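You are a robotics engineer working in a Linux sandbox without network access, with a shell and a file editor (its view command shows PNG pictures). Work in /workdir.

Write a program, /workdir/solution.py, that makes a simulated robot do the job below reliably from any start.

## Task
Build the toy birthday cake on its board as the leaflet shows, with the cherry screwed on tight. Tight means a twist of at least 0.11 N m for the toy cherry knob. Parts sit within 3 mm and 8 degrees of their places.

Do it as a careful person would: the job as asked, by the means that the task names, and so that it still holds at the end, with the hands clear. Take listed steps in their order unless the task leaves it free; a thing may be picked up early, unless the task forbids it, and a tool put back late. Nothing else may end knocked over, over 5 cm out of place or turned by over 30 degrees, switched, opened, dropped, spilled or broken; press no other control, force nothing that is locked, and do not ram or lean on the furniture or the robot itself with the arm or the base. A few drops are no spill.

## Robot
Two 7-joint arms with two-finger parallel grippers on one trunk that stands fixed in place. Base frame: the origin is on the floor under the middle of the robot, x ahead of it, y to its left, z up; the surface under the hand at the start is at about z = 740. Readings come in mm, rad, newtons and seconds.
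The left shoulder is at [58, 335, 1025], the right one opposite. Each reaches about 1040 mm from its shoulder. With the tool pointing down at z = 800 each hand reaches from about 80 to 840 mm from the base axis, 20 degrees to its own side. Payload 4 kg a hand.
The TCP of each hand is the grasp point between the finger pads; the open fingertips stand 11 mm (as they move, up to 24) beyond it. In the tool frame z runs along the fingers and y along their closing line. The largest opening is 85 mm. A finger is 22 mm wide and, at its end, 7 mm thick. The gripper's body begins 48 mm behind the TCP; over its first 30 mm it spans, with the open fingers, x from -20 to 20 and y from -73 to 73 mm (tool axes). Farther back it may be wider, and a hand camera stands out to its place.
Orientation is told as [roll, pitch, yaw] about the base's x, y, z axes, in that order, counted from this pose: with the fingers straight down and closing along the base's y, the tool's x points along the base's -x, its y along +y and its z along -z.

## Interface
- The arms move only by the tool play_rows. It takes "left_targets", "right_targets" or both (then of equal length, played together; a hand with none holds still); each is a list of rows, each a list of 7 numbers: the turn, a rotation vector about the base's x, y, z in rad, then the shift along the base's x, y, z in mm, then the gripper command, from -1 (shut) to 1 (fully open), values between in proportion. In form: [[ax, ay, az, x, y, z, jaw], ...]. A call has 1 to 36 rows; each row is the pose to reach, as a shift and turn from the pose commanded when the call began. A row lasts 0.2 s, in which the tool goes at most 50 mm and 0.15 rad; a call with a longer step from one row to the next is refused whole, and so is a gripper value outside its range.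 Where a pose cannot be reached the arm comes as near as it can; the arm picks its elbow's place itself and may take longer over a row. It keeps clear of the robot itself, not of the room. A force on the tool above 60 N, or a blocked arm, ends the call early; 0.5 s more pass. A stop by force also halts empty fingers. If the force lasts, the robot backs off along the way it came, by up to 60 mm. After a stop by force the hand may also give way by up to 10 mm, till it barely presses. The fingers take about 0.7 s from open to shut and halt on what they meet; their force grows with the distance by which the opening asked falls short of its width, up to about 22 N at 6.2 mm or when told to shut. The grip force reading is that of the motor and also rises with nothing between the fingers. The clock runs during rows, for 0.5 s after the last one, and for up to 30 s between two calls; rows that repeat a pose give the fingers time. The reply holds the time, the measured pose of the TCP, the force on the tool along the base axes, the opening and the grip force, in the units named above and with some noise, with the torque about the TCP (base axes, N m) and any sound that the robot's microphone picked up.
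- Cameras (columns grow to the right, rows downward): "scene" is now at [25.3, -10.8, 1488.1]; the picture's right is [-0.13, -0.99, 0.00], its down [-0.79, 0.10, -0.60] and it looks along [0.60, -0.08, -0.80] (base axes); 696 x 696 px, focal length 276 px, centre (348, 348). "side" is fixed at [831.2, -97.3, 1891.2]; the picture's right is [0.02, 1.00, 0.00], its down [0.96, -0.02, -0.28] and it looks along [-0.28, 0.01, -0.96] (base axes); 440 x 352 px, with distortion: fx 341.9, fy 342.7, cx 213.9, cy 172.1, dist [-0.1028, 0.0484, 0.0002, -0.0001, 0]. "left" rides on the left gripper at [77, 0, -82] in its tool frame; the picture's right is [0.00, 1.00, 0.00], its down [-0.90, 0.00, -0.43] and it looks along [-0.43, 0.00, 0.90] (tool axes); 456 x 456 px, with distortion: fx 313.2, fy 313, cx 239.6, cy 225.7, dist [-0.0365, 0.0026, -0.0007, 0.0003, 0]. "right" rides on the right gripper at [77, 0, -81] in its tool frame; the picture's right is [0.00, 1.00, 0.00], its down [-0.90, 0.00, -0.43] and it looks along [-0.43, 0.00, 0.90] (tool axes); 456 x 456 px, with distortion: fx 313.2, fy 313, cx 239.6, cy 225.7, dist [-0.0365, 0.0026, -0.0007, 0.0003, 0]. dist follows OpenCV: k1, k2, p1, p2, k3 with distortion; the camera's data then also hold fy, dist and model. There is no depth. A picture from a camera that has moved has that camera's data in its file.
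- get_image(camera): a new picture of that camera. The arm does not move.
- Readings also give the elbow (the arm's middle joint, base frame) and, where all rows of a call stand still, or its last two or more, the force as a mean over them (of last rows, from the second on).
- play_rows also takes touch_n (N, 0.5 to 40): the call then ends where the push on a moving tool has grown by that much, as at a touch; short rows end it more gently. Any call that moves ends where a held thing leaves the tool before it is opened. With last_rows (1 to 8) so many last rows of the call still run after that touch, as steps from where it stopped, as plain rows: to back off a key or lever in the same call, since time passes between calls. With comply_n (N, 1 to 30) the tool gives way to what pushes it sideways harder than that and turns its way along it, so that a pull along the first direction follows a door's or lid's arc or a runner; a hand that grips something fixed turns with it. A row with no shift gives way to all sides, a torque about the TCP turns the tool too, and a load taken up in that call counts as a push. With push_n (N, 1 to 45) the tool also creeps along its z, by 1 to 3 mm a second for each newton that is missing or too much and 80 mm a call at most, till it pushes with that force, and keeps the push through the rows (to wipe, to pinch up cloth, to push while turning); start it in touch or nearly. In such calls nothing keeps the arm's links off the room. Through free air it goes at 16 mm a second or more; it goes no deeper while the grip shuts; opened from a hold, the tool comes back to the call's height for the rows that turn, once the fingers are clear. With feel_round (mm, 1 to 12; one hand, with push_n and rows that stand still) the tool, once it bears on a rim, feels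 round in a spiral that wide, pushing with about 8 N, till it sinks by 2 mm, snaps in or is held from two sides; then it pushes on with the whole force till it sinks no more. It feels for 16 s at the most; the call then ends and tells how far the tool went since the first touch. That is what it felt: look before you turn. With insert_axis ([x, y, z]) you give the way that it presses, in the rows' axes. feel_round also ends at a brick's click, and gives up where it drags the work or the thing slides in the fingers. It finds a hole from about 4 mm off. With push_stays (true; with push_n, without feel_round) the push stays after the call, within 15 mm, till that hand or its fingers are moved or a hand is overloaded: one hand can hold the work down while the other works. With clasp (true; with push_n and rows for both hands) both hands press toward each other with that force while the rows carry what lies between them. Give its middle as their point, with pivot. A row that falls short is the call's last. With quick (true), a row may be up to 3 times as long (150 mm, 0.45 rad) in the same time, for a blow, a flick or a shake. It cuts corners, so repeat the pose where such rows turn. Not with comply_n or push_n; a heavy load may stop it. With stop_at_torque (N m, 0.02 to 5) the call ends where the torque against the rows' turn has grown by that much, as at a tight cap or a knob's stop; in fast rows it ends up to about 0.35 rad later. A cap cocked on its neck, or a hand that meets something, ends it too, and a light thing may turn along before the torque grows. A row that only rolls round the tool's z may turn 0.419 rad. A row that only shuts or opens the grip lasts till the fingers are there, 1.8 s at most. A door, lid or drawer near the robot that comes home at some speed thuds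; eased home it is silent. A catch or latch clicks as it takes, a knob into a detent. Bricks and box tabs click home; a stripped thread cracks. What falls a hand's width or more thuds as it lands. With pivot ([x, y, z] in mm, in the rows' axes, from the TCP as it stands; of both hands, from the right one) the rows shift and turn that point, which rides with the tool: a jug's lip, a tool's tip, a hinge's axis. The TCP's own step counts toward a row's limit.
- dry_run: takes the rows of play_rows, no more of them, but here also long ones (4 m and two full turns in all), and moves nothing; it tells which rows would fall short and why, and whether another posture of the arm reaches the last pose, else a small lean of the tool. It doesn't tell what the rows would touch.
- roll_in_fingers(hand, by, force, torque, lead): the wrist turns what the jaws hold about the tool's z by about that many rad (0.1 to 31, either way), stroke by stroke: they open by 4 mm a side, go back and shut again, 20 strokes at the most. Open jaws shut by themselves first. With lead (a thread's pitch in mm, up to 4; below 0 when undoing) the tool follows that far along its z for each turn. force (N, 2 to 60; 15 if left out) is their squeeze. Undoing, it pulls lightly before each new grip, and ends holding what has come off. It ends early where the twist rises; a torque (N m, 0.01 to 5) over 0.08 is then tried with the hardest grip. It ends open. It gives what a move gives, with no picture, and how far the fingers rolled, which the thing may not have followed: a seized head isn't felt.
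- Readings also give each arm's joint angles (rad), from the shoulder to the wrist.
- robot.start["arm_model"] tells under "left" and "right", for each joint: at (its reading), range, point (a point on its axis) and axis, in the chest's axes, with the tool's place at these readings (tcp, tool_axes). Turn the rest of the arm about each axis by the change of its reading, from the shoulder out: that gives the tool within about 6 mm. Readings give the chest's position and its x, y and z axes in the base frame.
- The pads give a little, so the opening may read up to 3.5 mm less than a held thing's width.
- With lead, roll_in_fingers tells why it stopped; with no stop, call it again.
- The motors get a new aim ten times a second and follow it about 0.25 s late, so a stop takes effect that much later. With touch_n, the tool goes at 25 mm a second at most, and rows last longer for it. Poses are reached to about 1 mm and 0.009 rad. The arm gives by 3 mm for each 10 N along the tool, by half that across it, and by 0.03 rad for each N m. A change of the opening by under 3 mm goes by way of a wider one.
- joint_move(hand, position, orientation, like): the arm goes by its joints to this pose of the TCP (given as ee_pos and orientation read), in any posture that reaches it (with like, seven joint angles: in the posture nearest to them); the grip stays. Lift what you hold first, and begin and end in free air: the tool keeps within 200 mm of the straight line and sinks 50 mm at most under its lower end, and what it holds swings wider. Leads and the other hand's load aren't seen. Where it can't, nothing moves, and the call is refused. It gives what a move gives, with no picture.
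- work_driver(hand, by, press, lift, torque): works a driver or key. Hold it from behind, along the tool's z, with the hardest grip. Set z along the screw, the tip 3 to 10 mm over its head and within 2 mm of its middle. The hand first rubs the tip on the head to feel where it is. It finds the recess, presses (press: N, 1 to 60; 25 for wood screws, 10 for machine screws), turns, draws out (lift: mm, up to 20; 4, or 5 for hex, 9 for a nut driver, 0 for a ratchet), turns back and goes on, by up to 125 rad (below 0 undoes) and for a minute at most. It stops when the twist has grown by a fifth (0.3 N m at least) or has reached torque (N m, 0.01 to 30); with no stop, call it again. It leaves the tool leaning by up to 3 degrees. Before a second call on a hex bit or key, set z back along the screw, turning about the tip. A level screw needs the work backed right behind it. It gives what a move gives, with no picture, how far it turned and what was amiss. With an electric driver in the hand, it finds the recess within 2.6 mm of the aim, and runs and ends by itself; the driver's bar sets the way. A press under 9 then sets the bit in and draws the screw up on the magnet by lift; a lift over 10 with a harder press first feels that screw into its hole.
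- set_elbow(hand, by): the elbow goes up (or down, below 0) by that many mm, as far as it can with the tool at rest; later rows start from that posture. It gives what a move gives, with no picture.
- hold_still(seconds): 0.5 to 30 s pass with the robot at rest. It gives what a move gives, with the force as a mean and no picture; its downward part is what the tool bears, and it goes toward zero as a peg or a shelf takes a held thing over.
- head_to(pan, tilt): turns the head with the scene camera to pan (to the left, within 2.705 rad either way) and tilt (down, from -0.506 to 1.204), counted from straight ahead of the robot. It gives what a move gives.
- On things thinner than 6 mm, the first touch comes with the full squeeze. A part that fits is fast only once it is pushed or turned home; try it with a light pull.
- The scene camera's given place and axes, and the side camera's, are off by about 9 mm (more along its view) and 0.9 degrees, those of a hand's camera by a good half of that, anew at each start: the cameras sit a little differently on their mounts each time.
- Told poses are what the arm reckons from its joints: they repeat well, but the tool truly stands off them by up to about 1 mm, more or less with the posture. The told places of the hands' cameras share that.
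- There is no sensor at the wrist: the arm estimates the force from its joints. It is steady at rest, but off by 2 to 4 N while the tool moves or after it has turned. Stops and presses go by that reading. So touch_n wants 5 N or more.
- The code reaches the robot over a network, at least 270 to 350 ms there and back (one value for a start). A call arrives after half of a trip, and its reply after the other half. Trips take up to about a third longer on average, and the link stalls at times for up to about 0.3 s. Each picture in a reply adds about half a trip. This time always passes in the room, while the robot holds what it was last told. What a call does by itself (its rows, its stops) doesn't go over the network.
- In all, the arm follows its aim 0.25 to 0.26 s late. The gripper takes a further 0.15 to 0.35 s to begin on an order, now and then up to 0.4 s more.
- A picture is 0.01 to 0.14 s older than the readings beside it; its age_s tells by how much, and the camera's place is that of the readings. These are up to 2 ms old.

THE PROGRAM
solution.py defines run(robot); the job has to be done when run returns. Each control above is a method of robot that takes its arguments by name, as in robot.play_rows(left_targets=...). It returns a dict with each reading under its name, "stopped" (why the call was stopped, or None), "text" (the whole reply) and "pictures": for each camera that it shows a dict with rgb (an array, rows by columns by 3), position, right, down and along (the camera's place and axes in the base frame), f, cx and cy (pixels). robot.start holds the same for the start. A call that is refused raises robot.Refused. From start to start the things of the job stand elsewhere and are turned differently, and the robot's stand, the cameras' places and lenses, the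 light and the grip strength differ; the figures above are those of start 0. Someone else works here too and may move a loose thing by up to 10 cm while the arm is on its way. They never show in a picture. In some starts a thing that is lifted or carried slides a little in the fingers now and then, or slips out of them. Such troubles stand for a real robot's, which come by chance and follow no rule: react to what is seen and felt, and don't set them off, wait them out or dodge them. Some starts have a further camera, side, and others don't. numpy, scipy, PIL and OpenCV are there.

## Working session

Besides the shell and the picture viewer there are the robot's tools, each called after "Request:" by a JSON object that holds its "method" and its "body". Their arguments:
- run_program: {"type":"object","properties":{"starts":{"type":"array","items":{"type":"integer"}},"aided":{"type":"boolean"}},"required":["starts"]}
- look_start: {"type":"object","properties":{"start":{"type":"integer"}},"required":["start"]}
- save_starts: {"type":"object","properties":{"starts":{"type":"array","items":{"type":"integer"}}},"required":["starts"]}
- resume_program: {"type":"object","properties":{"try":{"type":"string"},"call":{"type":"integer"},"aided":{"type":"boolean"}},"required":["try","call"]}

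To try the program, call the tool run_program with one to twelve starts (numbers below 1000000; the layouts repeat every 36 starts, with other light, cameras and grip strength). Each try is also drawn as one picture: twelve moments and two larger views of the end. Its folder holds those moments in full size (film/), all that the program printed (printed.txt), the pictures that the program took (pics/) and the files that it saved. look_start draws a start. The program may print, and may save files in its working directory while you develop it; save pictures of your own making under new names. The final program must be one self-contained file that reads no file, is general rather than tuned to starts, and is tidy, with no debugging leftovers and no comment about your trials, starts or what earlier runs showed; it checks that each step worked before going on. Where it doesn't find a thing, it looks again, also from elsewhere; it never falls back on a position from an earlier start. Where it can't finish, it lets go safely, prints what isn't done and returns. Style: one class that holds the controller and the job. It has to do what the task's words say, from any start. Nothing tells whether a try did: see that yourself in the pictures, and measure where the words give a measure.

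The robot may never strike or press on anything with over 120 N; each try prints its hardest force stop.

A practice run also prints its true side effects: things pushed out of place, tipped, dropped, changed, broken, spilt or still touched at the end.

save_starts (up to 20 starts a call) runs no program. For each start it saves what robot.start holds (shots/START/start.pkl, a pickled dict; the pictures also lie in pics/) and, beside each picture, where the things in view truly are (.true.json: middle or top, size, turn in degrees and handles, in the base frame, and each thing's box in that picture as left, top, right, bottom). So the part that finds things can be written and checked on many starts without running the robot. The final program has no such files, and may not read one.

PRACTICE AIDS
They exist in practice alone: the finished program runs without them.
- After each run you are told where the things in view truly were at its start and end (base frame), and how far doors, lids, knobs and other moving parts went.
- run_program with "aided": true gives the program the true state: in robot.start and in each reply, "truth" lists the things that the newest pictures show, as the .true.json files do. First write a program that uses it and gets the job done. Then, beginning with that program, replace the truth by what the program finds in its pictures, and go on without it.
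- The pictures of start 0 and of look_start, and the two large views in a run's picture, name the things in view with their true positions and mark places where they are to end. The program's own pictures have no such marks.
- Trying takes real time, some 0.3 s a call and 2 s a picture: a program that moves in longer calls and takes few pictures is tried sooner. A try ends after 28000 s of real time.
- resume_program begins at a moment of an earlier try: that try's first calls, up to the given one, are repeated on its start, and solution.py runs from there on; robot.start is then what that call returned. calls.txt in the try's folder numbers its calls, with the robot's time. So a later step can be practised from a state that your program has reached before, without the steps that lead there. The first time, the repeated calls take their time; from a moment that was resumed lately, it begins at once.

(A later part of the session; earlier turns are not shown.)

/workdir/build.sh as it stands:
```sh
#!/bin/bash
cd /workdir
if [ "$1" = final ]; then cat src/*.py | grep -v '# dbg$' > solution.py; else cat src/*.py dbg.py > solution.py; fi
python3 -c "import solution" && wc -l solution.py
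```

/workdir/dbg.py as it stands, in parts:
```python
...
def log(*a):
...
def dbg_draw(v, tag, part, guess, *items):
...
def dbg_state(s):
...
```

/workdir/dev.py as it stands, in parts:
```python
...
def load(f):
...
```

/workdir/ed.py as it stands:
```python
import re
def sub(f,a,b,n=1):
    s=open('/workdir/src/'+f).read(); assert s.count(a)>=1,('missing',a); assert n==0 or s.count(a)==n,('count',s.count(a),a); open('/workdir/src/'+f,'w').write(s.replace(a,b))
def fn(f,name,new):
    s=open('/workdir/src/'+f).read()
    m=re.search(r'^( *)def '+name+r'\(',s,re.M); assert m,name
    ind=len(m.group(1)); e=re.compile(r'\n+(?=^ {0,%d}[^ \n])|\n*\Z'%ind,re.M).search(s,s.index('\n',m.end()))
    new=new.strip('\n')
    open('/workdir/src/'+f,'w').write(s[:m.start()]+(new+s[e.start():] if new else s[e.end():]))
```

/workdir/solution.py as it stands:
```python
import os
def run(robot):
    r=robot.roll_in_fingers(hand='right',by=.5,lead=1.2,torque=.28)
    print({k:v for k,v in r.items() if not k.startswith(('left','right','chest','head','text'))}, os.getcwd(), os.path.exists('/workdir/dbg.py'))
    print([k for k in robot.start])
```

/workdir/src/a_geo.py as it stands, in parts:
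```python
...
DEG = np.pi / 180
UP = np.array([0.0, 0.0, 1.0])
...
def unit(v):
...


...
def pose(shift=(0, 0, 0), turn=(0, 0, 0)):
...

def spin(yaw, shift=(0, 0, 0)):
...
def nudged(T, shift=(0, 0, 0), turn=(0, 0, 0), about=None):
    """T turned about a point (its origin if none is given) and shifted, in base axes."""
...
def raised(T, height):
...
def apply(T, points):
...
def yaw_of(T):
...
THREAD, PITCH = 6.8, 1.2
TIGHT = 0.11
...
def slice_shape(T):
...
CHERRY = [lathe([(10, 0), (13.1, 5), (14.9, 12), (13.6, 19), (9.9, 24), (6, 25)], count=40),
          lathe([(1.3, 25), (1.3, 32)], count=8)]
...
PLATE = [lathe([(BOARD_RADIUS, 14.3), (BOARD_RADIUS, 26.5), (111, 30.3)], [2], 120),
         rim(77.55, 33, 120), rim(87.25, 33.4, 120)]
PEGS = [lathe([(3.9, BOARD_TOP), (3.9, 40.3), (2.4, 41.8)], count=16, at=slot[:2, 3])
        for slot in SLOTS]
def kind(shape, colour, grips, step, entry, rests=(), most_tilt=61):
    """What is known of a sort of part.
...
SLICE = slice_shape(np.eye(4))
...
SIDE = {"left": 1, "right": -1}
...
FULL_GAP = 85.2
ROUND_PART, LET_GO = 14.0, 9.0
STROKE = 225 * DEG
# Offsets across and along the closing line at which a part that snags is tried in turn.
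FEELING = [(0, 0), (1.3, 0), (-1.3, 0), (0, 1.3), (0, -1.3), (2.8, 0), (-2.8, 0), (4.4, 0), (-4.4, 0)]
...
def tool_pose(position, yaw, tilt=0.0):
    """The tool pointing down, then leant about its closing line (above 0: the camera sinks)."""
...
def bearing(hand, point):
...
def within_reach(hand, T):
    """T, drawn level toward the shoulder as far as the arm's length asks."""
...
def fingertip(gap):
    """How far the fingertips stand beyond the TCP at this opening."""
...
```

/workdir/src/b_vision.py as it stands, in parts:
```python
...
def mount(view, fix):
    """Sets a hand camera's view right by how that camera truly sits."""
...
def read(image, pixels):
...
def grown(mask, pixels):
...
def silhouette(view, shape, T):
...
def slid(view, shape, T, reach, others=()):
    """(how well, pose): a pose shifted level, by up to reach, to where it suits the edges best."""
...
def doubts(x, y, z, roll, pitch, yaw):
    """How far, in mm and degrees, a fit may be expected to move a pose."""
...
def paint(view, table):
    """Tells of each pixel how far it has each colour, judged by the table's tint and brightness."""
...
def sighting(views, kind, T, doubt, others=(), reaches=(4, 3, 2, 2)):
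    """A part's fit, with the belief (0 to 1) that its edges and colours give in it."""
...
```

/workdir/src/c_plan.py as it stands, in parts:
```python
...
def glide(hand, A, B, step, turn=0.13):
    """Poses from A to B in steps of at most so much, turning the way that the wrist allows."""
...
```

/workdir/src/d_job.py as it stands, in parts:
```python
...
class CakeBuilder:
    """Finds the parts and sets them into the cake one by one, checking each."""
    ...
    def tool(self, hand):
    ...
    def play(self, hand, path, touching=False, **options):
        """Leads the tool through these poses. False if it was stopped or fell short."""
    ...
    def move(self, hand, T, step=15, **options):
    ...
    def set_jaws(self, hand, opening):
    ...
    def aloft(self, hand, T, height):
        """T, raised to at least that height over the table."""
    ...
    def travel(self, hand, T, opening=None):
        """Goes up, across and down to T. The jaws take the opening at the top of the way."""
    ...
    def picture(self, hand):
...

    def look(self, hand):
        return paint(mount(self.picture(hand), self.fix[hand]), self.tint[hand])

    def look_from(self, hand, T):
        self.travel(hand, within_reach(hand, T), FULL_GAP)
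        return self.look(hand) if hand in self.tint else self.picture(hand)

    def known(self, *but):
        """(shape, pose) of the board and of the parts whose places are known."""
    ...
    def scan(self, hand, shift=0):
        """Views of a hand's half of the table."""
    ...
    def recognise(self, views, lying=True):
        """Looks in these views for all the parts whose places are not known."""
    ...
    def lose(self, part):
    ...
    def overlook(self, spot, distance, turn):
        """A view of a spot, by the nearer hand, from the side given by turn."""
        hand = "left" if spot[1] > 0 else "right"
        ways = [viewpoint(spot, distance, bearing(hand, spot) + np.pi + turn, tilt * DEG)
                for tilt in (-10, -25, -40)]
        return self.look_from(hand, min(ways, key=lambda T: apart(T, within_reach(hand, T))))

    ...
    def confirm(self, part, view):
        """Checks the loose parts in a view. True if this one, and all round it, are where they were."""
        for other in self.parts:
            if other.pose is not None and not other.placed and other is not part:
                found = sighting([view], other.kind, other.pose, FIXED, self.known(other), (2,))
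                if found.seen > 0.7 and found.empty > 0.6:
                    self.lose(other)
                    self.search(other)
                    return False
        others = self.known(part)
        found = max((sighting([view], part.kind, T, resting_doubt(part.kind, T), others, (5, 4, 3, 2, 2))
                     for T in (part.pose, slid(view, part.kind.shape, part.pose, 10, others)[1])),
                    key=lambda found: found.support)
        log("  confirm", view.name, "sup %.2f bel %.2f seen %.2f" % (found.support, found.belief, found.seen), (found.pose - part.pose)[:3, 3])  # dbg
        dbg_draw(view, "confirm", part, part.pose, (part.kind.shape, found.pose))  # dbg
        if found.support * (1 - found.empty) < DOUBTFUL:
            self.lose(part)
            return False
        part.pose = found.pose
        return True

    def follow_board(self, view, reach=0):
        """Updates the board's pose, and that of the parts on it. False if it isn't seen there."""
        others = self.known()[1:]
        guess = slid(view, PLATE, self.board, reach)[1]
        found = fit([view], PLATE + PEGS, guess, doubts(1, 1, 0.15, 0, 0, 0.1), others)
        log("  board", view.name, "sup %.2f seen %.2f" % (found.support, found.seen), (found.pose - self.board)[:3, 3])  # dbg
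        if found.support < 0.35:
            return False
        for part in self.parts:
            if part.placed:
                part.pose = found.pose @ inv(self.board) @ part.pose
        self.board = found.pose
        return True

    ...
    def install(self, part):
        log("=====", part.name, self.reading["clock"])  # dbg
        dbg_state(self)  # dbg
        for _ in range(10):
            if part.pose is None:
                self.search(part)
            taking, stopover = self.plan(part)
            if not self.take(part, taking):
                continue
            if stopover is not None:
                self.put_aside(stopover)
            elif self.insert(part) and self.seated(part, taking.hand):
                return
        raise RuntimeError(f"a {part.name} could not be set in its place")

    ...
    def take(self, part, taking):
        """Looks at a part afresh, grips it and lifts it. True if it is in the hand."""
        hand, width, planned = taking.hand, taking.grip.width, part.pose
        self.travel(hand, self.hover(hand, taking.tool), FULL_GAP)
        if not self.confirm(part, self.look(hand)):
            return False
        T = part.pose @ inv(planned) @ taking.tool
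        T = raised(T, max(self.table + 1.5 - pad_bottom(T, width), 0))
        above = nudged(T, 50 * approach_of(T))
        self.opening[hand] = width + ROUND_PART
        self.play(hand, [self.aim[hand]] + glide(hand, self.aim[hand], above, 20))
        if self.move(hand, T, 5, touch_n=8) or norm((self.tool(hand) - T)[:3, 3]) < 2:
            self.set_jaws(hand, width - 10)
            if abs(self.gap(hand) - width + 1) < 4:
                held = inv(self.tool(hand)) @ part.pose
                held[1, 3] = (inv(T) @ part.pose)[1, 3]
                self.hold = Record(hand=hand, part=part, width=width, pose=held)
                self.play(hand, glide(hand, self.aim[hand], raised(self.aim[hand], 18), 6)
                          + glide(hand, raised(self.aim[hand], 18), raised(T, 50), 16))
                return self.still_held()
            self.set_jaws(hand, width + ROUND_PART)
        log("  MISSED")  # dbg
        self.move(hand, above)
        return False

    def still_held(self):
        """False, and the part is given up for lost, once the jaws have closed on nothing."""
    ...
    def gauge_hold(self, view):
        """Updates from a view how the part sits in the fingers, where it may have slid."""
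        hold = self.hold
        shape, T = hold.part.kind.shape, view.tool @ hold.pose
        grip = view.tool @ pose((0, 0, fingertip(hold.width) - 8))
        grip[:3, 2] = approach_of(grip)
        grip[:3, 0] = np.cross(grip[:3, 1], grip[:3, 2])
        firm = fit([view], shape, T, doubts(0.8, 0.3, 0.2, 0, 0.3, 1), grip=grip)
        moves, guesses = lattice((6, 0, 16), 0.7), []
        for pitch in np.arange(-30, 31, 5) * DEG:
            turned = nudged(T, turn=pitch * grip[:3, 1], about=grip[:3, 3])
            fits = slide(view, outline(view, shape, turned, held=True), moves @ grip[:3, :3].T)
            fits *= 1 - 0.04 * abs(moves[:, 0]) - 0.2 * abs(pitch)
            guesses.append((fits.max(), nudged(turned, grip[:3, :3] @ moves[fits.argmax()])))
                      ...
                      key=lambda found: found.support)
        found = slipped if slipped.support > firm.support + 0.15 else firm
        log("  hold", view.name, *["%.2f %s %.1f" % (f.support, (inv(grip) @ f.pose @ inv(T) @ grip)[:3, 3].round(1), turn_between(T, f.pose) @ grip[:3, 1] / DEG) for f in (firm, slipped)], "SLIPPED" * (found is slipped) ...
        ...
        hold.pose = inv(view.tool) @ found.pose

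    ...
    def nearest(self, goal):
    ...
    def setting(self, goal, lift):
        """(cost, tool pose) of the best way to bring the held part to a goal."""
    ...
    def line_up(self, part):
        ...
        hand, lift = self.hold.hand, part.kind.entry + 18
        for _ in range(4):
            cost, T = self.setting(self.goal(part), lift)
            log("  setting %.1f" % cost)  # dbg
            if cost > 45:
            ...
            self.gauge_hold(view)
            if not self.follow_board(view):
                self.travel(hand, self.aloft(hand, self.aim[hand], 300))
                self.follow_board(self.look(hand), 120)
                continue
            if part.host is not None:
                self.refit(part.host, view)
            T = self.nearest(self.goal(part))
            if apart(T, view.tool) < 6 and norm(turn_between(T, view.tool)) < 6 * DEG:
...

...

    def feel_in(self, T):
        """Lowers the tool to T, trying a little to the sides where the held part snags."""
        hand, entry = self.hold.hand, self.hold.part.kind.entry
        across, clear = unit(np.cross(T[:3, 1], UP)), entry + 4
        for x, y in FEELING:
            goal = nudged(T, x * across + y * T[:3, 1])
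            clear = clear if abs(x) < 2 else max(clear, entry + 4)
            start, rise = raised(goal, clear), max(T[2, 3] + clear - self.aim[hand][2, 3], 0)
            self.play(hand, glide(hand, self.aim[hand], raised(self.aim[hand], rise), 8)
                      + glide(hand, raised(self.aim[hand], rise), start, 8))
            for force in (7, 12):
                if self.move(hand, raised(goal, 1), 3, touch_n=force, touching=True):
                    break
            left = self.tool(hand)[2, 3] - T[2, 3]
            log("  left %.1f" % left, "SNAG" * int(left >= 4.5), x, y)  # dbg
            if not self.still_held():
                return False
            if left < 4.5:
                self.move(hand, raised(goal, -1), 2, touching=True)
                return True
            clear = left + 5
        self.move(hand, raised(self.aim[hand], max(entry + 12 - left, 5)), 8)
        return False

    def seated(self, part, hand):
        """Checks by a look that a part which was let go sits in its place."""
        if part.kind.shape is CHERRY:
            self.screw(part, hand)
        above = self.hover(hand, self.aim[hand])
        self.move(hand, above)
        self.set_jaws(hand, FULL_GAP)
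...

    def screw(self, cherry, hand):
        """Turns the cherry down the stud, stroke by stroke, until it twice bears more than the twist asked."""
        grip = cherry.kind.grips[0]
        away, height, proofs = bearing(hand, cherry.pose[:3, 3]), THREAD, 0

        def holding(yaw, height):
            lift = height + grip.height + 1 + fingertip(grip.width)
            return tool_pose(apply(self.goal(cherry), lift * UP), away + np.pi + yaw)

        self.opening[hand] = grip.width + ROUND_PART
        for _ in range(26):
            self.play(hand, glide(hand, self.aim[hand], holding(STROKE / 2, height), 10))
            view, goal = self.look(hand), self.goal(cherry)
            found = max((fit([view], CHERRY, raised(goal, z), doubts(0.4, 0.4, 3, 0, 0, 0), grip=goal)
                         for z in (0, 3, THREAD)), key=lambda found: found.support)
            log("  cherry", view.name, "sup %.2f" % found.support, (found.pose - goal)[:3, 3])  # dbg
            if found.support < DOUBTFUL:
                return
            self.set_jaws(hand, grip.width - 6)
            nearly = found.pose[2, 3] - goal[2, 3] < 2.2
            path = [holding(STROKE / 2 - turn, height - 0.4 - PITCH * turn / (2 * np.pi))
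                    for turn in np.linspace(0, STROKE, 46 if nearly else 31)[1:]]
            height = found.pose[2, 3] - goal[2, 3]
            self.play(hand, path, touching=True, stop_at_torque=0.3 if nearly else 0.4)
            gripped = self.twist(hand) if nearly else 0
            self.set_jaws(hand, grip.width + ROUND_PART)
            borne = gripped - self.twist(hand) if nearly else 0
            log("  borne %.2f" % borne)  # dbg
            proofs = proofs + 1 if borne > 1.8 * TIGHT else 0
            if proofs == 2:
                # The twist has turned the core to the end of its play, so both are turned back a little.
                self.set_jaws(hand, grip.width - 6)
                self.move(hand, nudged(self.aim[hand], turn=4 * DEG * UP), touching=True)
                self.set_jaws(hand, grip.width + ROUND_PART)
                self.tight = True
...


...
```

```bash
cd /workdir && python3 - <<'E'
from ed import *
fn('d_job.py','twist','')
fn('d_job.py','screw','''
    def screw(self, cherry, hand):
        """Rolls the cherry down the stud until, three times over, it stops a twist well above the one asked."""
        grip, goal = cherry.kind.grips[0], self.goal(cherry)
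        yaw, turns, stops = bearing(hand, goal[:3, 3]) + np.pi, 0.0, 0
        for _ in range(20):
            lift = max(THREAD - PITCH * turns, 0) + grip.height + 0.5 + fingertip(grip.width)
            self.opening[hand] = grip.width + ROUND_PART
            self.move(hand, tool_pose(apply(goal, lift * UP), yaw), 10)
            if stops == 3:
                # The twist has turned the core to the end of its play, so both are turned back a little.
                self.set_jaws(hand, grip.width - 10)
                self.move(hand, nudged(self.aim[hand], turn=4.5 * DEG * UP), touching=True)
                self.set_jaws(hand, grip.width + ROUND_PART)
            if stops == 3 or turns == 0:
                view = self.look(hand)
                found = max((fit([view], CHERRY, raised(goal, z), doubts(0.4, 0.4, 3, 0, 0, 0), grip=goal)
                             for z in (0, 3, THREAD)), key=lambda found: found.support)
                log("  cherry", view.name, "sup %.2f" % found.support, (found.pose - goal)[:3, 3])  # dbg
                dbg_draw(view, "cherry", cherry, goal, (CHERRY, found.pose))  # dbg
                if found.support < DOUBTFUL:
                    return
                self.tight = stops == 3 and found.pose[2, 3] - goal[2, 3] < 3
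                if self.tight:
                    return
                stops = 0
            self.reading = self.robot.roll_in_fingers(hand=hand, by=2 * np.pi, lead=PITCH,
                                                      torque=TIGHT * (2.5 if turns < 8 else 1.6))
            self.aim[hand], rolled = self.tool(hand), self.reading["fingers rolled"]
            turns += rolled / (2 * np.pi)
            stops = (stops * (rolled < 0.5) + 1) * ("twist" in str(self.reading["stopped"]))
            log("  rolled", self.reading["clock"], rolled, self.reading["strokes"], self.reading["stopped"], self.aim[hand][:3, 3] - apply(goal, lift * UP))  # dbg
        raise RuntimeError("the cherry did not come tight")
''')
sub('a_geo.py','STROKE = 225 * DEG\n','')
fn('d_job.py','feel_in','''
    def feel_in(self, T):
        """Lowers the tool to T. Where the held part snags, tries round the spot where it got deepest."""
        hand, entry = self.hold.hand, self.hold.part.kind.entry
        axes = np.array([unit(np.cross(T[:3, 1], UP)), T[:3, 1]])
        centre, deepest, left, tried = np.zeros(2), np.inf, entry, []
        while len(tried) < 11:
            offsets = [at for at in centre + FEELING if all(norm(at - other) > 0.6 for other in tried)]
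            if not offsets:
                break
            tried.append(offsets[0])
            goal = nudged(T, offsets[0] @ axes)
            start = raised(goal, 4 + (left if norm(offsets[0] - centre) < 2 else max(left, entry)))
            free = raised(self.aim[hand], max(start[2, 3] - self.aim[hand][2, 3], 0))
            self.play(hand, glide(hand, self.aim[hand], free, 8) + glide(hand, free, start, 8))
            for force in (7, 12):
                if self.move(hand, raised(goal, 1), 3, touch_n=force, touching=True) or not self.still_held():
                    break
            left = self.tool(hand)[2, 3] - T[2, 3]
            log("  left %.1f" % left, "SNAG" * int(left >= 4), offsets[0])  # dbg
            if not self.still_held():
                return False
            if left < 4:
                self.move(hand, raised(goal, -1), 2, touching=True)
                return True
            if left < deepest - 0.5:
                centre, deepest = offsets[0], left
        self.move(hand, raised(self.aim[hand], max(entry + 12 - left, 5)), 8)
        return False
''')
fn('d_job.py','look','''
    def look(self, hand):
        view = mount(self.picture(hand), self.fix[hand])
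        if self.hold:
            view.hand |= grown(silhouette(view, self.hold.part.kind.shape, view.tool @ self.hold.pose), 3)
        return paint(view, self.tint[hand])
''')
sub('d_job.py','self.travel(hand, within_reach(hand, T), FULL_GAP)','self.travel(hand, within_reach(hand, T), None if self.hold else FULL_GAP)')
sub('d_job.py','''        """A view of a spot, by the nearer hand, from the side given by turn."""
        hand = "left" if spot[1] > 0 else "right"
''','''        """A view of a spot from above, and from the side given by turn."""
        hand = "left" if spot[1] > 0 else "right"
        if self.working and (self.hold or abs(spot[1]) < 170):
            hand = self.working
''')
fn('d_job.py','search','''
    def missed_in(self, views, but=None):
        """Gives up for lost the loose parts in whose places these views show the bare table."""
        missed = []
        for part in self.parts:
            if part.pose is not None and not part.placed and part is not but:
                found = sighting(views, part.kind, part.pose, FIXED, self.known(part), (2,))
                if found.seen > 0.7 and found.empty > 0.6:
                    self.lose(part)
                    missed.append(part)
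        return missed

    def review(self, spot):
        """Looks afresh at what lies round a spot."""
        views = [self.overlook(np.r_[spot[:2], self.table], 370, turn) for turn in (-0.9, 0.9)]
        self.missed_in(views)
        self.recognise(views)

    def search(self, part):
        """Looks for a part round where it was last seen, and then all over the table."""
        if part.last_seen is not None:
            self.review(part.last_seen)
        for shift, hand in product((-70, 70), sorted(SIDE, key=lambda hand: hand != self.working)):
            if part.pose is None:
                self.recognise(list(self.scan(hand, shift)))
        if part.pose is None:
            raise RuntimeError(f"a {part.name} was not found")
''')
sub('d_job.py','''        for other in self.parts:
            if other.pose is not None and not other.placed and other is not part:
                found = sighting([view], other.kind, other.pose, FIXED, self.known(other), (2,))
                if found.seen > 0.7 and found.empty > 0.6:
                    self.lose(other)
                    self.search(other)
                    return False
''','''        missed = self.missed_in([view], part)
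        if missed:
            self.review(missed[0].last_seen)
            return False
''')
fn('d_job.py','follow_board','''
    def cake(self):
        """The shape of the board with the slices that are on it, and the things that may hide it."""
        slices = [part for part in self.parts if part.placed and part.kind.shape is SLICE]
        return PLATE + PEGS + sum((slice_shape(part.seat) for part in slices), []), self.known(*slices)[1:]

    def shift_board(self, T):
        for part in self.parts:
            if part.placed:
                part.pose = T @ inv(self.board) @ part.pose
        self.board = T

    def board_in(self, view):
        """The board's pose as a view shows it, or None if it has been moved away."""
        shape, others = self.cake()
        same, shifted = (fit([view], shape, T, doubts(0.5, 0.5, 0.15, 0, 0, 0.1), others, (3, 3, 2, 2))
                         for T in (self.board, slid(view, shape, self.board, 12, others)[1]))
        log("  board", view.name, *["sup %.2f seen %.2f %s" % (f.support, f.seen, (f.pose - self.board)[:3, 3].round(1)) for f in (same, shifted)])  # dbg
        if same.support < 0.3 or shifted.support > same.support + 0.12:
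            return None
        self.board = nudged(self.board, 0.3 * (same.pose - self.board)[:3, 3])
        return same.pose

    def refind_board(self):
        log("  NOTE board sought")  # dbg
        views = [self.overlook(self.board[:3, 3], 400, turn) for turn in (-0.7, 0.7)]
        shape, others = self.cake()
        T = slid(views[0], PLATE[:1], self.board, 130)[1]
        T = max((slid(views[0], shape, T @ spin(yaw), 5) for yaw in np.arange(-30, 30, 2) * DEG), key=first)[1]
        found = fit(views, shape, T, doubts(3, 3, 0.1, 0, 0, 2))
        log("  NOTE board", found.support, found.pose[:3, 3], yaw_of(found.pose) / DEG)  # dbg
        if found.support > 0.3:
            self.shift_board(found.pose)
''')
fn('d_job.py','goal','''
    def goal(self, part, board=None):
        """Where a part belongs: its seat, centred on the part that it goes onto."""
        T = (self.board if board is None else board) @ part.seat
        if part.host is not None:
            T[:2, 3] = part.host.pose[:2, 3]
        return T
''')
sub('d_job.py','''        for _ in range(4):
            cost, T = self.setting(self.goal(part), lift)''','''        for attempt in range(4):
            cost, T = self.setting(self.goal(part), lift)''')
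sub('d_job.py','''            if not self.follow_board(view):
                self.travel(hand, self.aloft(hand, self.aim[hand], 300))
                self.follow_board(self.look(hand), 120)
                continue
''','''            board = self.board_in(view)
            if board is None and attempt == 0:
                self.refind_board()
                if not self.still_held():
                    return None
                continue
''')
sub('d_job.py','T = self.nearest(self.goal(part))','T = self.nearest(self.goal(part, board))')
sub('d_job.py','''        self.move(hand, above)
        return False
''','''        self.move(hand, above)
        self.lose(part)
        return False
''')
sub('d_job.py','firm.support + 0.15 else firm','firm.support + (0.06 if shape is SLICE else 0.15) else firm')
s=open('dbg.py').read()
s+='''
def _resume(s):
    import os, json
    if s.reading['clock'] < 1: return False
    run = open('/workdir/resume.txt').read().strip()
    d = min(_pickle.load(open(f'/workdir/runs/{run}/states.pkl', 'rb')), key=lambda d: abs(d['clock'] - s.reading['clock']))
    for p, (T, placed) in zip(s.parts, d.pop('parts')): p.pose, p.placed = T, placed
    d.pop('clock'); vars(s).update(d); s.aim = {h: s.tool(h) for h in SIDE}; dbg_state(s)
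    return True
_survey = CakeBuilder.survey
CakeBuilder.survey = lambda s: _resume(s) or _survey(s)
'''
open('dbg.py','w').write(s)
sub('d_job.py','''        log("=====", part.name''','''        if part.placed:
            return
        log("=====", part.name''')
E
./build.sh
```

```text
1531 solution.py
```

Request:
{"method": "run_program", "body": {"starts": [1,3,4,5,6,22]}}

```text
start 1: the program ran to its end; ended at 1530 s after 631 calls; force stops 0; side effects: none; picture: runs/013_start1/film.png
truly, at the start (base frame, mm): chocolate toy slice middle [436.0, -1.0, 758.0], turned -24.0 degrees; pink toy slice middle [817.0, -287.0, 758.0], turned 38.0 degrees; chocolate toy slice middle [480.0, 138.0, 758.0], turned -18.0 degrees; pink toy slice middle [622.0, -182.0, 758.0], turned -153.0 degrees; chocolate toy slice middle [899.0, 331.0, 758.0], turned 97.0 degrees; pink toy slice middle [641.0, 215.0, 758.0], turned 92.0 degrees; six-sided toy cake core middle [749.0, -490.0, 793.0], turned -122.0 degrees; toy sponge disc middle [548.0, -359.0, 747.0], turned 164.0 degrees; toy jam disc middle [682.0, -359.0, 744.0], turned 40.0 degrees; toy cream disc middle [716.0, -201.0, 744.0], turned 19.0 degrees; toy sponge disc middle [524.0, -208.0, 747.0], turned 87.0 degrees; toy icing disc middle [912.0, -324.0, 746.0], turned -18.0 degrees; toy berry middle [619.0, 336.0, 761.0], turned -140.0 degrees; toy candle middle [775.0, 335.0, 783.0], turned -90.0 degrees; toy berry middle [725.0, 240.0, 761.0], turned -1.0 degrees; toy candle middle [775.0, 255.0, 783.0], turned -90.0 degrees
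truly, at the end (base frame, mm): chocolate toy slice middle [671.0, -51.0, 788.0], turned -91.0 degrees; pink toy slice middle [715.0, -26.0, 788.0], turned -33.0 degrees; chocolate toy slice middle [626.0, 26.0, 788.0], turned 147.0 degrees; pink toy slice middle [671.0, 51.0, 788.0], turned 88.0 degrees; chocolate toy slice middle [715.0, 25.0, 788.0], turned 28.0 degrees; pink toy slice middle [626.0, -26.0, 788.0], turned -153.0 degrees; six-sided toy cake core middle [671.0, 1.0, 823.0], turned -92.0 degrees; toy sponge disc middle [671.0, 1.0, 813.0], turned -173.0 degrees; toy jam disc middle [671.0, 1.0, 824.0], turned 71.0 degrees; toy cream disc middle [671.0, 1.0, 833.0], turned 35.0 degrees; toy sponge disc middle [671.0, 1.0, 845.0], turned 111.0 degrees; toy icing disc middle [671.0, 1.0, 858.0], turned 14.0 degrees; toy berry middle [624.0, 27.0, 813.0], turned -164.0 degrees; toy candle middle [624.0, -27.0, 829.0], turned -112.0 degrees; toy berry middle [671.0, -53.0, 813.0], turned -12.0 degrees; toy candle middle [671.0, 53.0, 829.0], turned -150.0 degrees
The cake is built and the cherry is tight.

start 3: the program ran to its end; ended at 1200 s after 451 calls; force stops 0; side effects: none; picture: runs/013_start3/film.png
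truly, at the start (base frame, mm): chocolate toy slice middle [375.0, 107.0, 758.0], turned -66.0 degrees; pink toy slice middle [317.0, -70.0, 758.0], turned -119.0 degrees; chocolate toy slice middle [475.0, 370.0, 758.0], turned -115.0 degrees; pink toy slice middle [726.0, -161.0, 758.0], turned -42.0 degrees; chocolate toy slice middle [810.0, 416.0, 758.0], turned -35.0 degrees; pink toy slice middle [816.0, 309.0, 758.0], turned -85.0 degrees; six-sided toy cake core middle [575.0, -217.0, 793.0], turned -65.0 degrees; toy sponge disc middle [494.0, -353.0, 747.0], turned -141.0 degrees; toy jam disc middle [805.0, -289.0, 744.0], turned -56.0 degrees; toy cream disc middle [596.0, -311.0, 744.0], turned 170.0 degrees; toy sponge disc middle [476.0, -110.0, 747.0], turned 9.0 degrees; toy icing disc middle [705.0, -286.0, 746.0], turned -7.0 degrees; toy berry middle [630.0, 223.0, 761.0], turned 82.0 degrees; toy candle middle [731.0, 427.0, 783.0], turned -92.0 degrees; toy berry middle [578.0, 197.0, 761.0], turned 88.0 degrees; toy candle middle [729.0, 347.0, 783.0], turned -92.0 degrees
truly, at the end (base frame, mm): chocolate toy slice middle [576.0, 75.0, 788.0], turned 148.0 degrees; pink toy slice middle [576.0, 24.0, 788.0], turned -152.0 degrees; chocolate toy slice middle [664.0, 76.0, 788.0], turned 27.0 degrees; pink toy slice middle [664.0, 24.0, 788.0], turned -32.0 degrees; chocolate toy slice middle [620.0, -1.0, 788.0], turned -92.0 degrees; pink toy slice middle [620.0, 101.0, 788.0], turned 87.0 degrees; six-sided toy cake core middle [620.0, 50.0, 823.0], turned -31.0 degrees; toy sponge disc middle [620.0, 50.0, 813.0], turned -85.0 degrees; toy jam disc middle [620.0, 50.0, 824.0], turned -23.0 degrees; toy cream disc middle [620.0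, 50.0, 833.0], turned -158.0 degrees; toy sponge disc middle [620.0, 50.0, 845.0], turned 34.0 degrees; toy icing disc middle [620.0, 50.0, 858.0], turned 25.0 degrees; toy berry middle [574.0, 76.0, 813.0], turned 68.0 degrees; toy candle middle [620.0, 103.0, 829.0], turned -122.0 degrees; toy berry middle [620.0, -3.0, 813.0], turned 74.0 degrees; toy candle middle [575.0, 23.0, 829.0], turned -122.0 degrees
The cake is built and the cherry is tight.

start 4: the program ran to its end; ended at 1176 s after 453 calls; force stops 0; side effects: none; picture: runs/013_start4/film.png
truly, at the start (base frame, mm): chocolate toy slice middle [456.0, 240.0, 758.0], turned 80.0 degrees; pink toy slice middle [418.0, -19.0, 758.0], turned 169.0 degrees; chocolate toy slice middle [542.0, 290.0, 758.0], turned 1.0 degrees; pink toy slice middle [557.0, -150.0, 758.0], turned -109.0 degrees; chocolate toy slice middle [634.0, 248.0, 758.0], turned 149.0 degrees; pink toy slice middle [496.0, 390.0, 758.0], turned -89.0 degrees; six-sided toy cake core middle [493.0, -451.0, 793.0], turned -67.0 degrees; toy sponge disc middle [591.0, -311.0, 747.0], turned -8.0 degrees; toy jam disc middle [346.0, -190.0, 744.0], turned 124.0 degrees; toy cream disc middle [789.0, -334.0, 744.0], turned 96.0 degrees; toy sponge disc middle [692.0, -130.0, 747.0], turned -45.0 degrees; toy icing disc middle [832.0, -238.0, 746.0], turned 144.0 degrees; toy berry middle [791.0, 214.0, 761.0], turned 169.0 degrees; toy candle middle [718.0, 384.0, 783.0], turned -89.0 degrees; toy berry middle [660.0, 438.0, 761.0], turned -117.0 degrees; toy candle middle [720.0, 304.0, 783.0], turned -89.0 degrees
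truly, at the end (base frame, mm): chocolate toy slice middle [620.0, -1.0, 788.0], turned -92.0 degrees; pink toy slice middle [664.0, 24.0, 788.0], turned -32.0 degrees; chocolate toy slice middle [664.0, 76.0, 788.0], turned 28.0 degrees; pink toy slice middle [620.0, 101.0, 788.0], turned 88.0 degrees; chocolate toy slice middle [575.0, 76.0, 788.0], turned 148.0 degrees; pink toy slice middle [575.0, 24.0, 788.0], turned -152.0 degrees; six-sided toy cake core middle [620.0, 50.0, 823.0], turned -29.0 degrees; toy sponge disc middle [620.0, 50.0, 845.0], turned 34.0 degrees; toy jam disc middle [620.0, 50.0, 824.0], turned 166.0 degrees; toy cream disc middle [620.0, 50.0, 833.0], turned 139.0 degrees; toy sponge disc middle [620.0, 50.0, 813.0], turned -3.0 degrees; toy icing disc middle [620.0, 50.0, 858.0], turned 179.0 degrees; toy berry middle [573.0, 77.0, 813.0], turned 136.0 degrees; toy candle middle [718.0, 384.0, 783.0], turned -89.0 degrees; toy berry middle [666.0, 76.0, 813.0], turned -133.0 degrees; toy candle middle [720.0, 304.0, 783.0], turned -89.0 degrees
Stopped: a berry was not found
Not done: berry, berry, candle, candle, candle

start 5: the program ran to its end; ended at 1507 s after 882 calls; force stops 0; side effects: none; picture: runs/013_start5/film.png
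truly, at the start (base frame, mm): chocolate toy slice middle [418.0, -4.0, 758.0], turned -114.0 degrees; pink toy slice middle [416.0, -118.0, 758.0], turned 67.0 degrees; chocolate toy slice middle [604.0, 256.0, 758.0], turned 8.0 degrees; pink toy slice middle [492.0, -231.0, 758.0], turned 64.0 degrees; chocolate toy slice middle [615.0, 115.0, 758.0], turned 102.0 degrees; pink toy slice middle [394.0, 112.0, 758.0], turned -84.0 degrees; six-sided toy cake core middle [459.0, -332.0, 793.0], turned -9.0 degrees; toy sponge disc middle [713.0, -366.0, 747.0], turned 87.0 degrees; toy jam disc middle [647.0, -247.0, 744.0], turned -176.0 degrees; toy cream disc middle [899.0, -415.0, 744.0], turned 158.0 degrees; toy sponge disc middle [758.0, -239.0, 747.0], turned -32.0 degrees; toy icing disc middle [758.0, -540.0, 746.0], turned -177.0 degrees; toy berry middle [643.0, 208.0, 751.0], turned -45.0 degrees; toy candle middle [725.0, 285.0, 783.0], turned -90.0 degrees; toy berry middle [775.0, 104.0, 761.0], turned 132.0 degrees; toy candle middle [725.0, 205.0, 783.0], turned -90.0 degrees
truly, at the end (base frame, mm): chocolate toy slice middle [664.0, -26.0, 788.0], turned 30.0 degrees; pink toy slice middle [381.0, -2.0, 765.0], turned -179.0 degrees; chocolate toy slice middle [620.0, -102.0, 790.0], turned -83.0 degrees; pink toy slice middle [492.0, -231.0, 758.0], turned 64.0 degrees; chocolate toy slice middle [575.0, -27.0, 788.0], turned 147.0 degrees; pink toy slice middle [394.0, 112.0, 758.0], turned -84.0 degrees; six-sided toy cake core middle [459.0, -332.0, 793.0], turned -9.0 degrees; toy sponge disc middle [713.0, -366.0, 747.0], turned 87.0 degrees; toy jam disc middle [647.0, -247.0, 744.0], turned -176.0 degrees; toy cream disc middle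 [899.0, -415.0, 744.0], turned 158.0 degrees; toy sponge disc middle [758.0, -239.0, 747.0], turned -32.0 degrees; toy icing disc middle [758.0, -540.0, 746.0], turned -177.0 degrees; toy berry middle [643.0, 208.0, 751.0], turned -45.0 degrees; toy candle middle [725.0, 285.0, 783.0], turned -90.0 degrees; toy berry middle [775.0, 104.0, 761.0], turned 132.0 degrees; toy candle middle [725.0, 205.0, 783.0], turned -90.0 degrees
Stopped: a pink slice lies out of reach
Not done: pink slice, pink slice, pink slice, core, sponge disc, jam disc, cream disc, sponge disc, icing disc, cherry, berry, berry, berry, candle, candle, candle, screwing the cherry tight

start 6: the program ran to its end; ended at 1210 s after 459 calls; force stops 0; side effects: none; picture: runs/013_start6/film.png
truly, at the start (base frame, mm): chocolate toy slice middle [601.0, 239.0, 758.0], turned 58.0 degrees; pink toy slice middle [393.0, -61.0, 758.0], turned 85.0 degrees; chocolate toy slice middle [543.0, 365.0, 758.0], turned -112.0 degrees; pink toy slice middle [693.0, -415.0, 758.0], turned 103.0 degrees; chocolate toy slice middle [445.0, 83.0, 758.0], turned -113.0 degrees; pink toy slice middle [468.0, 253.0, 758.0], turned -24.0 degrees; six-sided toy cake core middle [340.0, -227.0, 793.0], turned 5.0 degrees; toy sponge disc middle [532.0, -165.0, 747.0], turned -120.0 degrees; toy jam disc middle [695.0, -315.0, 744.0], turned -101.0 degrees; toy cream disc middle [648.0, -215.0, 744.0], turned 153.0 degrees; toy sponge disc middle [834.0, -304.0, 747.0], turned 54.0 degrees; toy icing disc middle [528.0, -309.0, 746.0], turned -42.0 degrees; toy berry middle [631.0, 317.0, 761.0], turned 70.0 degrees; toy candle middle [725.0, 385.0, 783.0], turned -90.0 degrees; toy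 berry middle [702.0, 546.0, 761.0], turned -159.0 degrees; toy candle middle [725.0, 305.0, 783.0], turned -90.0 degrees
truly, at the end (base frame, mm): chocolate toy slice middle [576.0, 75.0, 788.0], turned 148.0 degrees; pink toy slice middle [621.0, 101.0, 788.0], turned 88.0 degrees; chocolate toy slice middle [620.0, -1.0, 788.0], turned -93.0 degrees; pink toy slice middle [665.0, 24.0, 788.0], turned -33.0 degrees; chocolate toy slice middle [665.0, 75.0, 788.0], turned 28.0 degrees; pink toy slice middle [576.0, 24.0, 788.0], turned -152.0 degrees; six-sided toy cake core middle [621.0, 50.0, 823.0], turned 31.0 degrees; toy sponge disc middle [621.0, 49.0, 845.0], turned -91.0 degrees; toy jam disc middle [621.0, 49.0, 824.0], turned -64.0 degrees; toy cream disc middle [621.0, 49.0, 833.0], turned -178.0 degrees; toy sponge disc middle [621.0, 50.0, 813.0], turned 90.0 degrees; toy icing disc middle [621.0, 49.0, 858.0], turned 1.0 degrees; toy berry middle [620.0, -3.0, 813.0], turned 42.0 degrees; toy candle middle [666.0, 23.0, 829.0], turned -119.0 degrees; toy berry middle [574.0, 76.0, 813.0], turned 157.0 degrees; toy candle middle [621.0, 102.0, 829.0], turned -105.0 degrees
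The cake is built and the cherry is tight.

start 22: the program ran to its end; ended at 971 s after 410 calls; force stops 0; side effects: none; picture: runs/013_start22/film.png
truly, at the start (base frame, mm): chocolate toy slice middle [547.0, 112.0, 758.0], turned 16.0 degrees; pink toy slice middle [329.0, -151.0, 758.0], turned 79.0 degrees; chocolate toy slice middle [655.0, 168.0, 758.0], turned -142.0 degrees; pink toy slice middle [440.0, -111.0, 758.0], turned 32.0 degrees; chocolate toy slice middle [641.0, 312.0, 758.0], turned -17.0 degrees; pink toy slice middle [437.0, 185.0, 758.0], turned -12.0 degrees; six-sided toy cake core middle [327.0, -292.0, 793.0], turned 126.0 degrees; toy sponge disc middle [721.0, -357.0, 747.0], turned 0.0 degrees; toy jam disc middle [367.0, -482.0, 744.0], turned -1.0 degrees; toy cream disc middle [659.0, -501.0, 744.0], turned -80.0 degrees; toy sponge disc middle [621.0, -315.0, 747.0], turned 110.0 degrees; toy icing disc middle [917.0, -364.0, 746.0], turned 118.0 degrees; toy berry middle [513.0, 192.0, 761.0], turned -109.0 degrees; toy candle middle [736.0, 248.0, 783.0], turned -88.0 degrees; toy berry middle [472.0, 19.0, 761.0], turned 153.0 degrees; toy candle middle [739.0, 168.0, 783.0], turned -88.0 degrees
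truly, at the end (base frame, mm): chocolate toy slice middle [639.0, -160.0, 788.0], turned -95.0 degrees; pink toy slice middle [642.0, -57.0, 788.0], turned 86.0 degrees; chocolate toy slice middle [597.0, -81.0, 788.0], turned 146.0 degrees; pink toy slice middle [685.0, -135.0, 788.0], turned -34.0 degrees; chocolate toy slice middle [686.0, -84.0, 788.0], turned 26.0 degrees; pink toy slice middle [596.0, -133.0, 788.0], turned -154.0 degrees; six-sided toy cake core middle [640.0, -109.0, 823.0], turned 146.0 degrees; toy sponge disc middle [640.0, -109.0, 813.0], turned 24.0 degrees; toy jam disc middle [640.0, -109.0, 824.0], turned 24.0 degrees; toy cream disc middle [640.0, -109.0, 833.0], turned -66.0 degrees; toy sponge disc middle [640.0, -108.0, 845.0], turned 104.0 degrees; toy icing disc middle [640.0, -108.0, 858.0], turned 140.0 degrees; toy berry middle [513.0, 192.0, 761.0], turned -109.0 degrees; toy candle middle [736.0, 248.0, 783.0], turned -88.0 degrees; toy berry middle [472.0, 19.0, 761.0], turned 153.0 degrees; toy candle middle [739.0, 168.0, 783.0], turned -88.0 degrees
Stopped: the cherry did not come tight
Not done: cherry, berry, berry, berry, candle, candle, candle, screwing the cherry tight
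```

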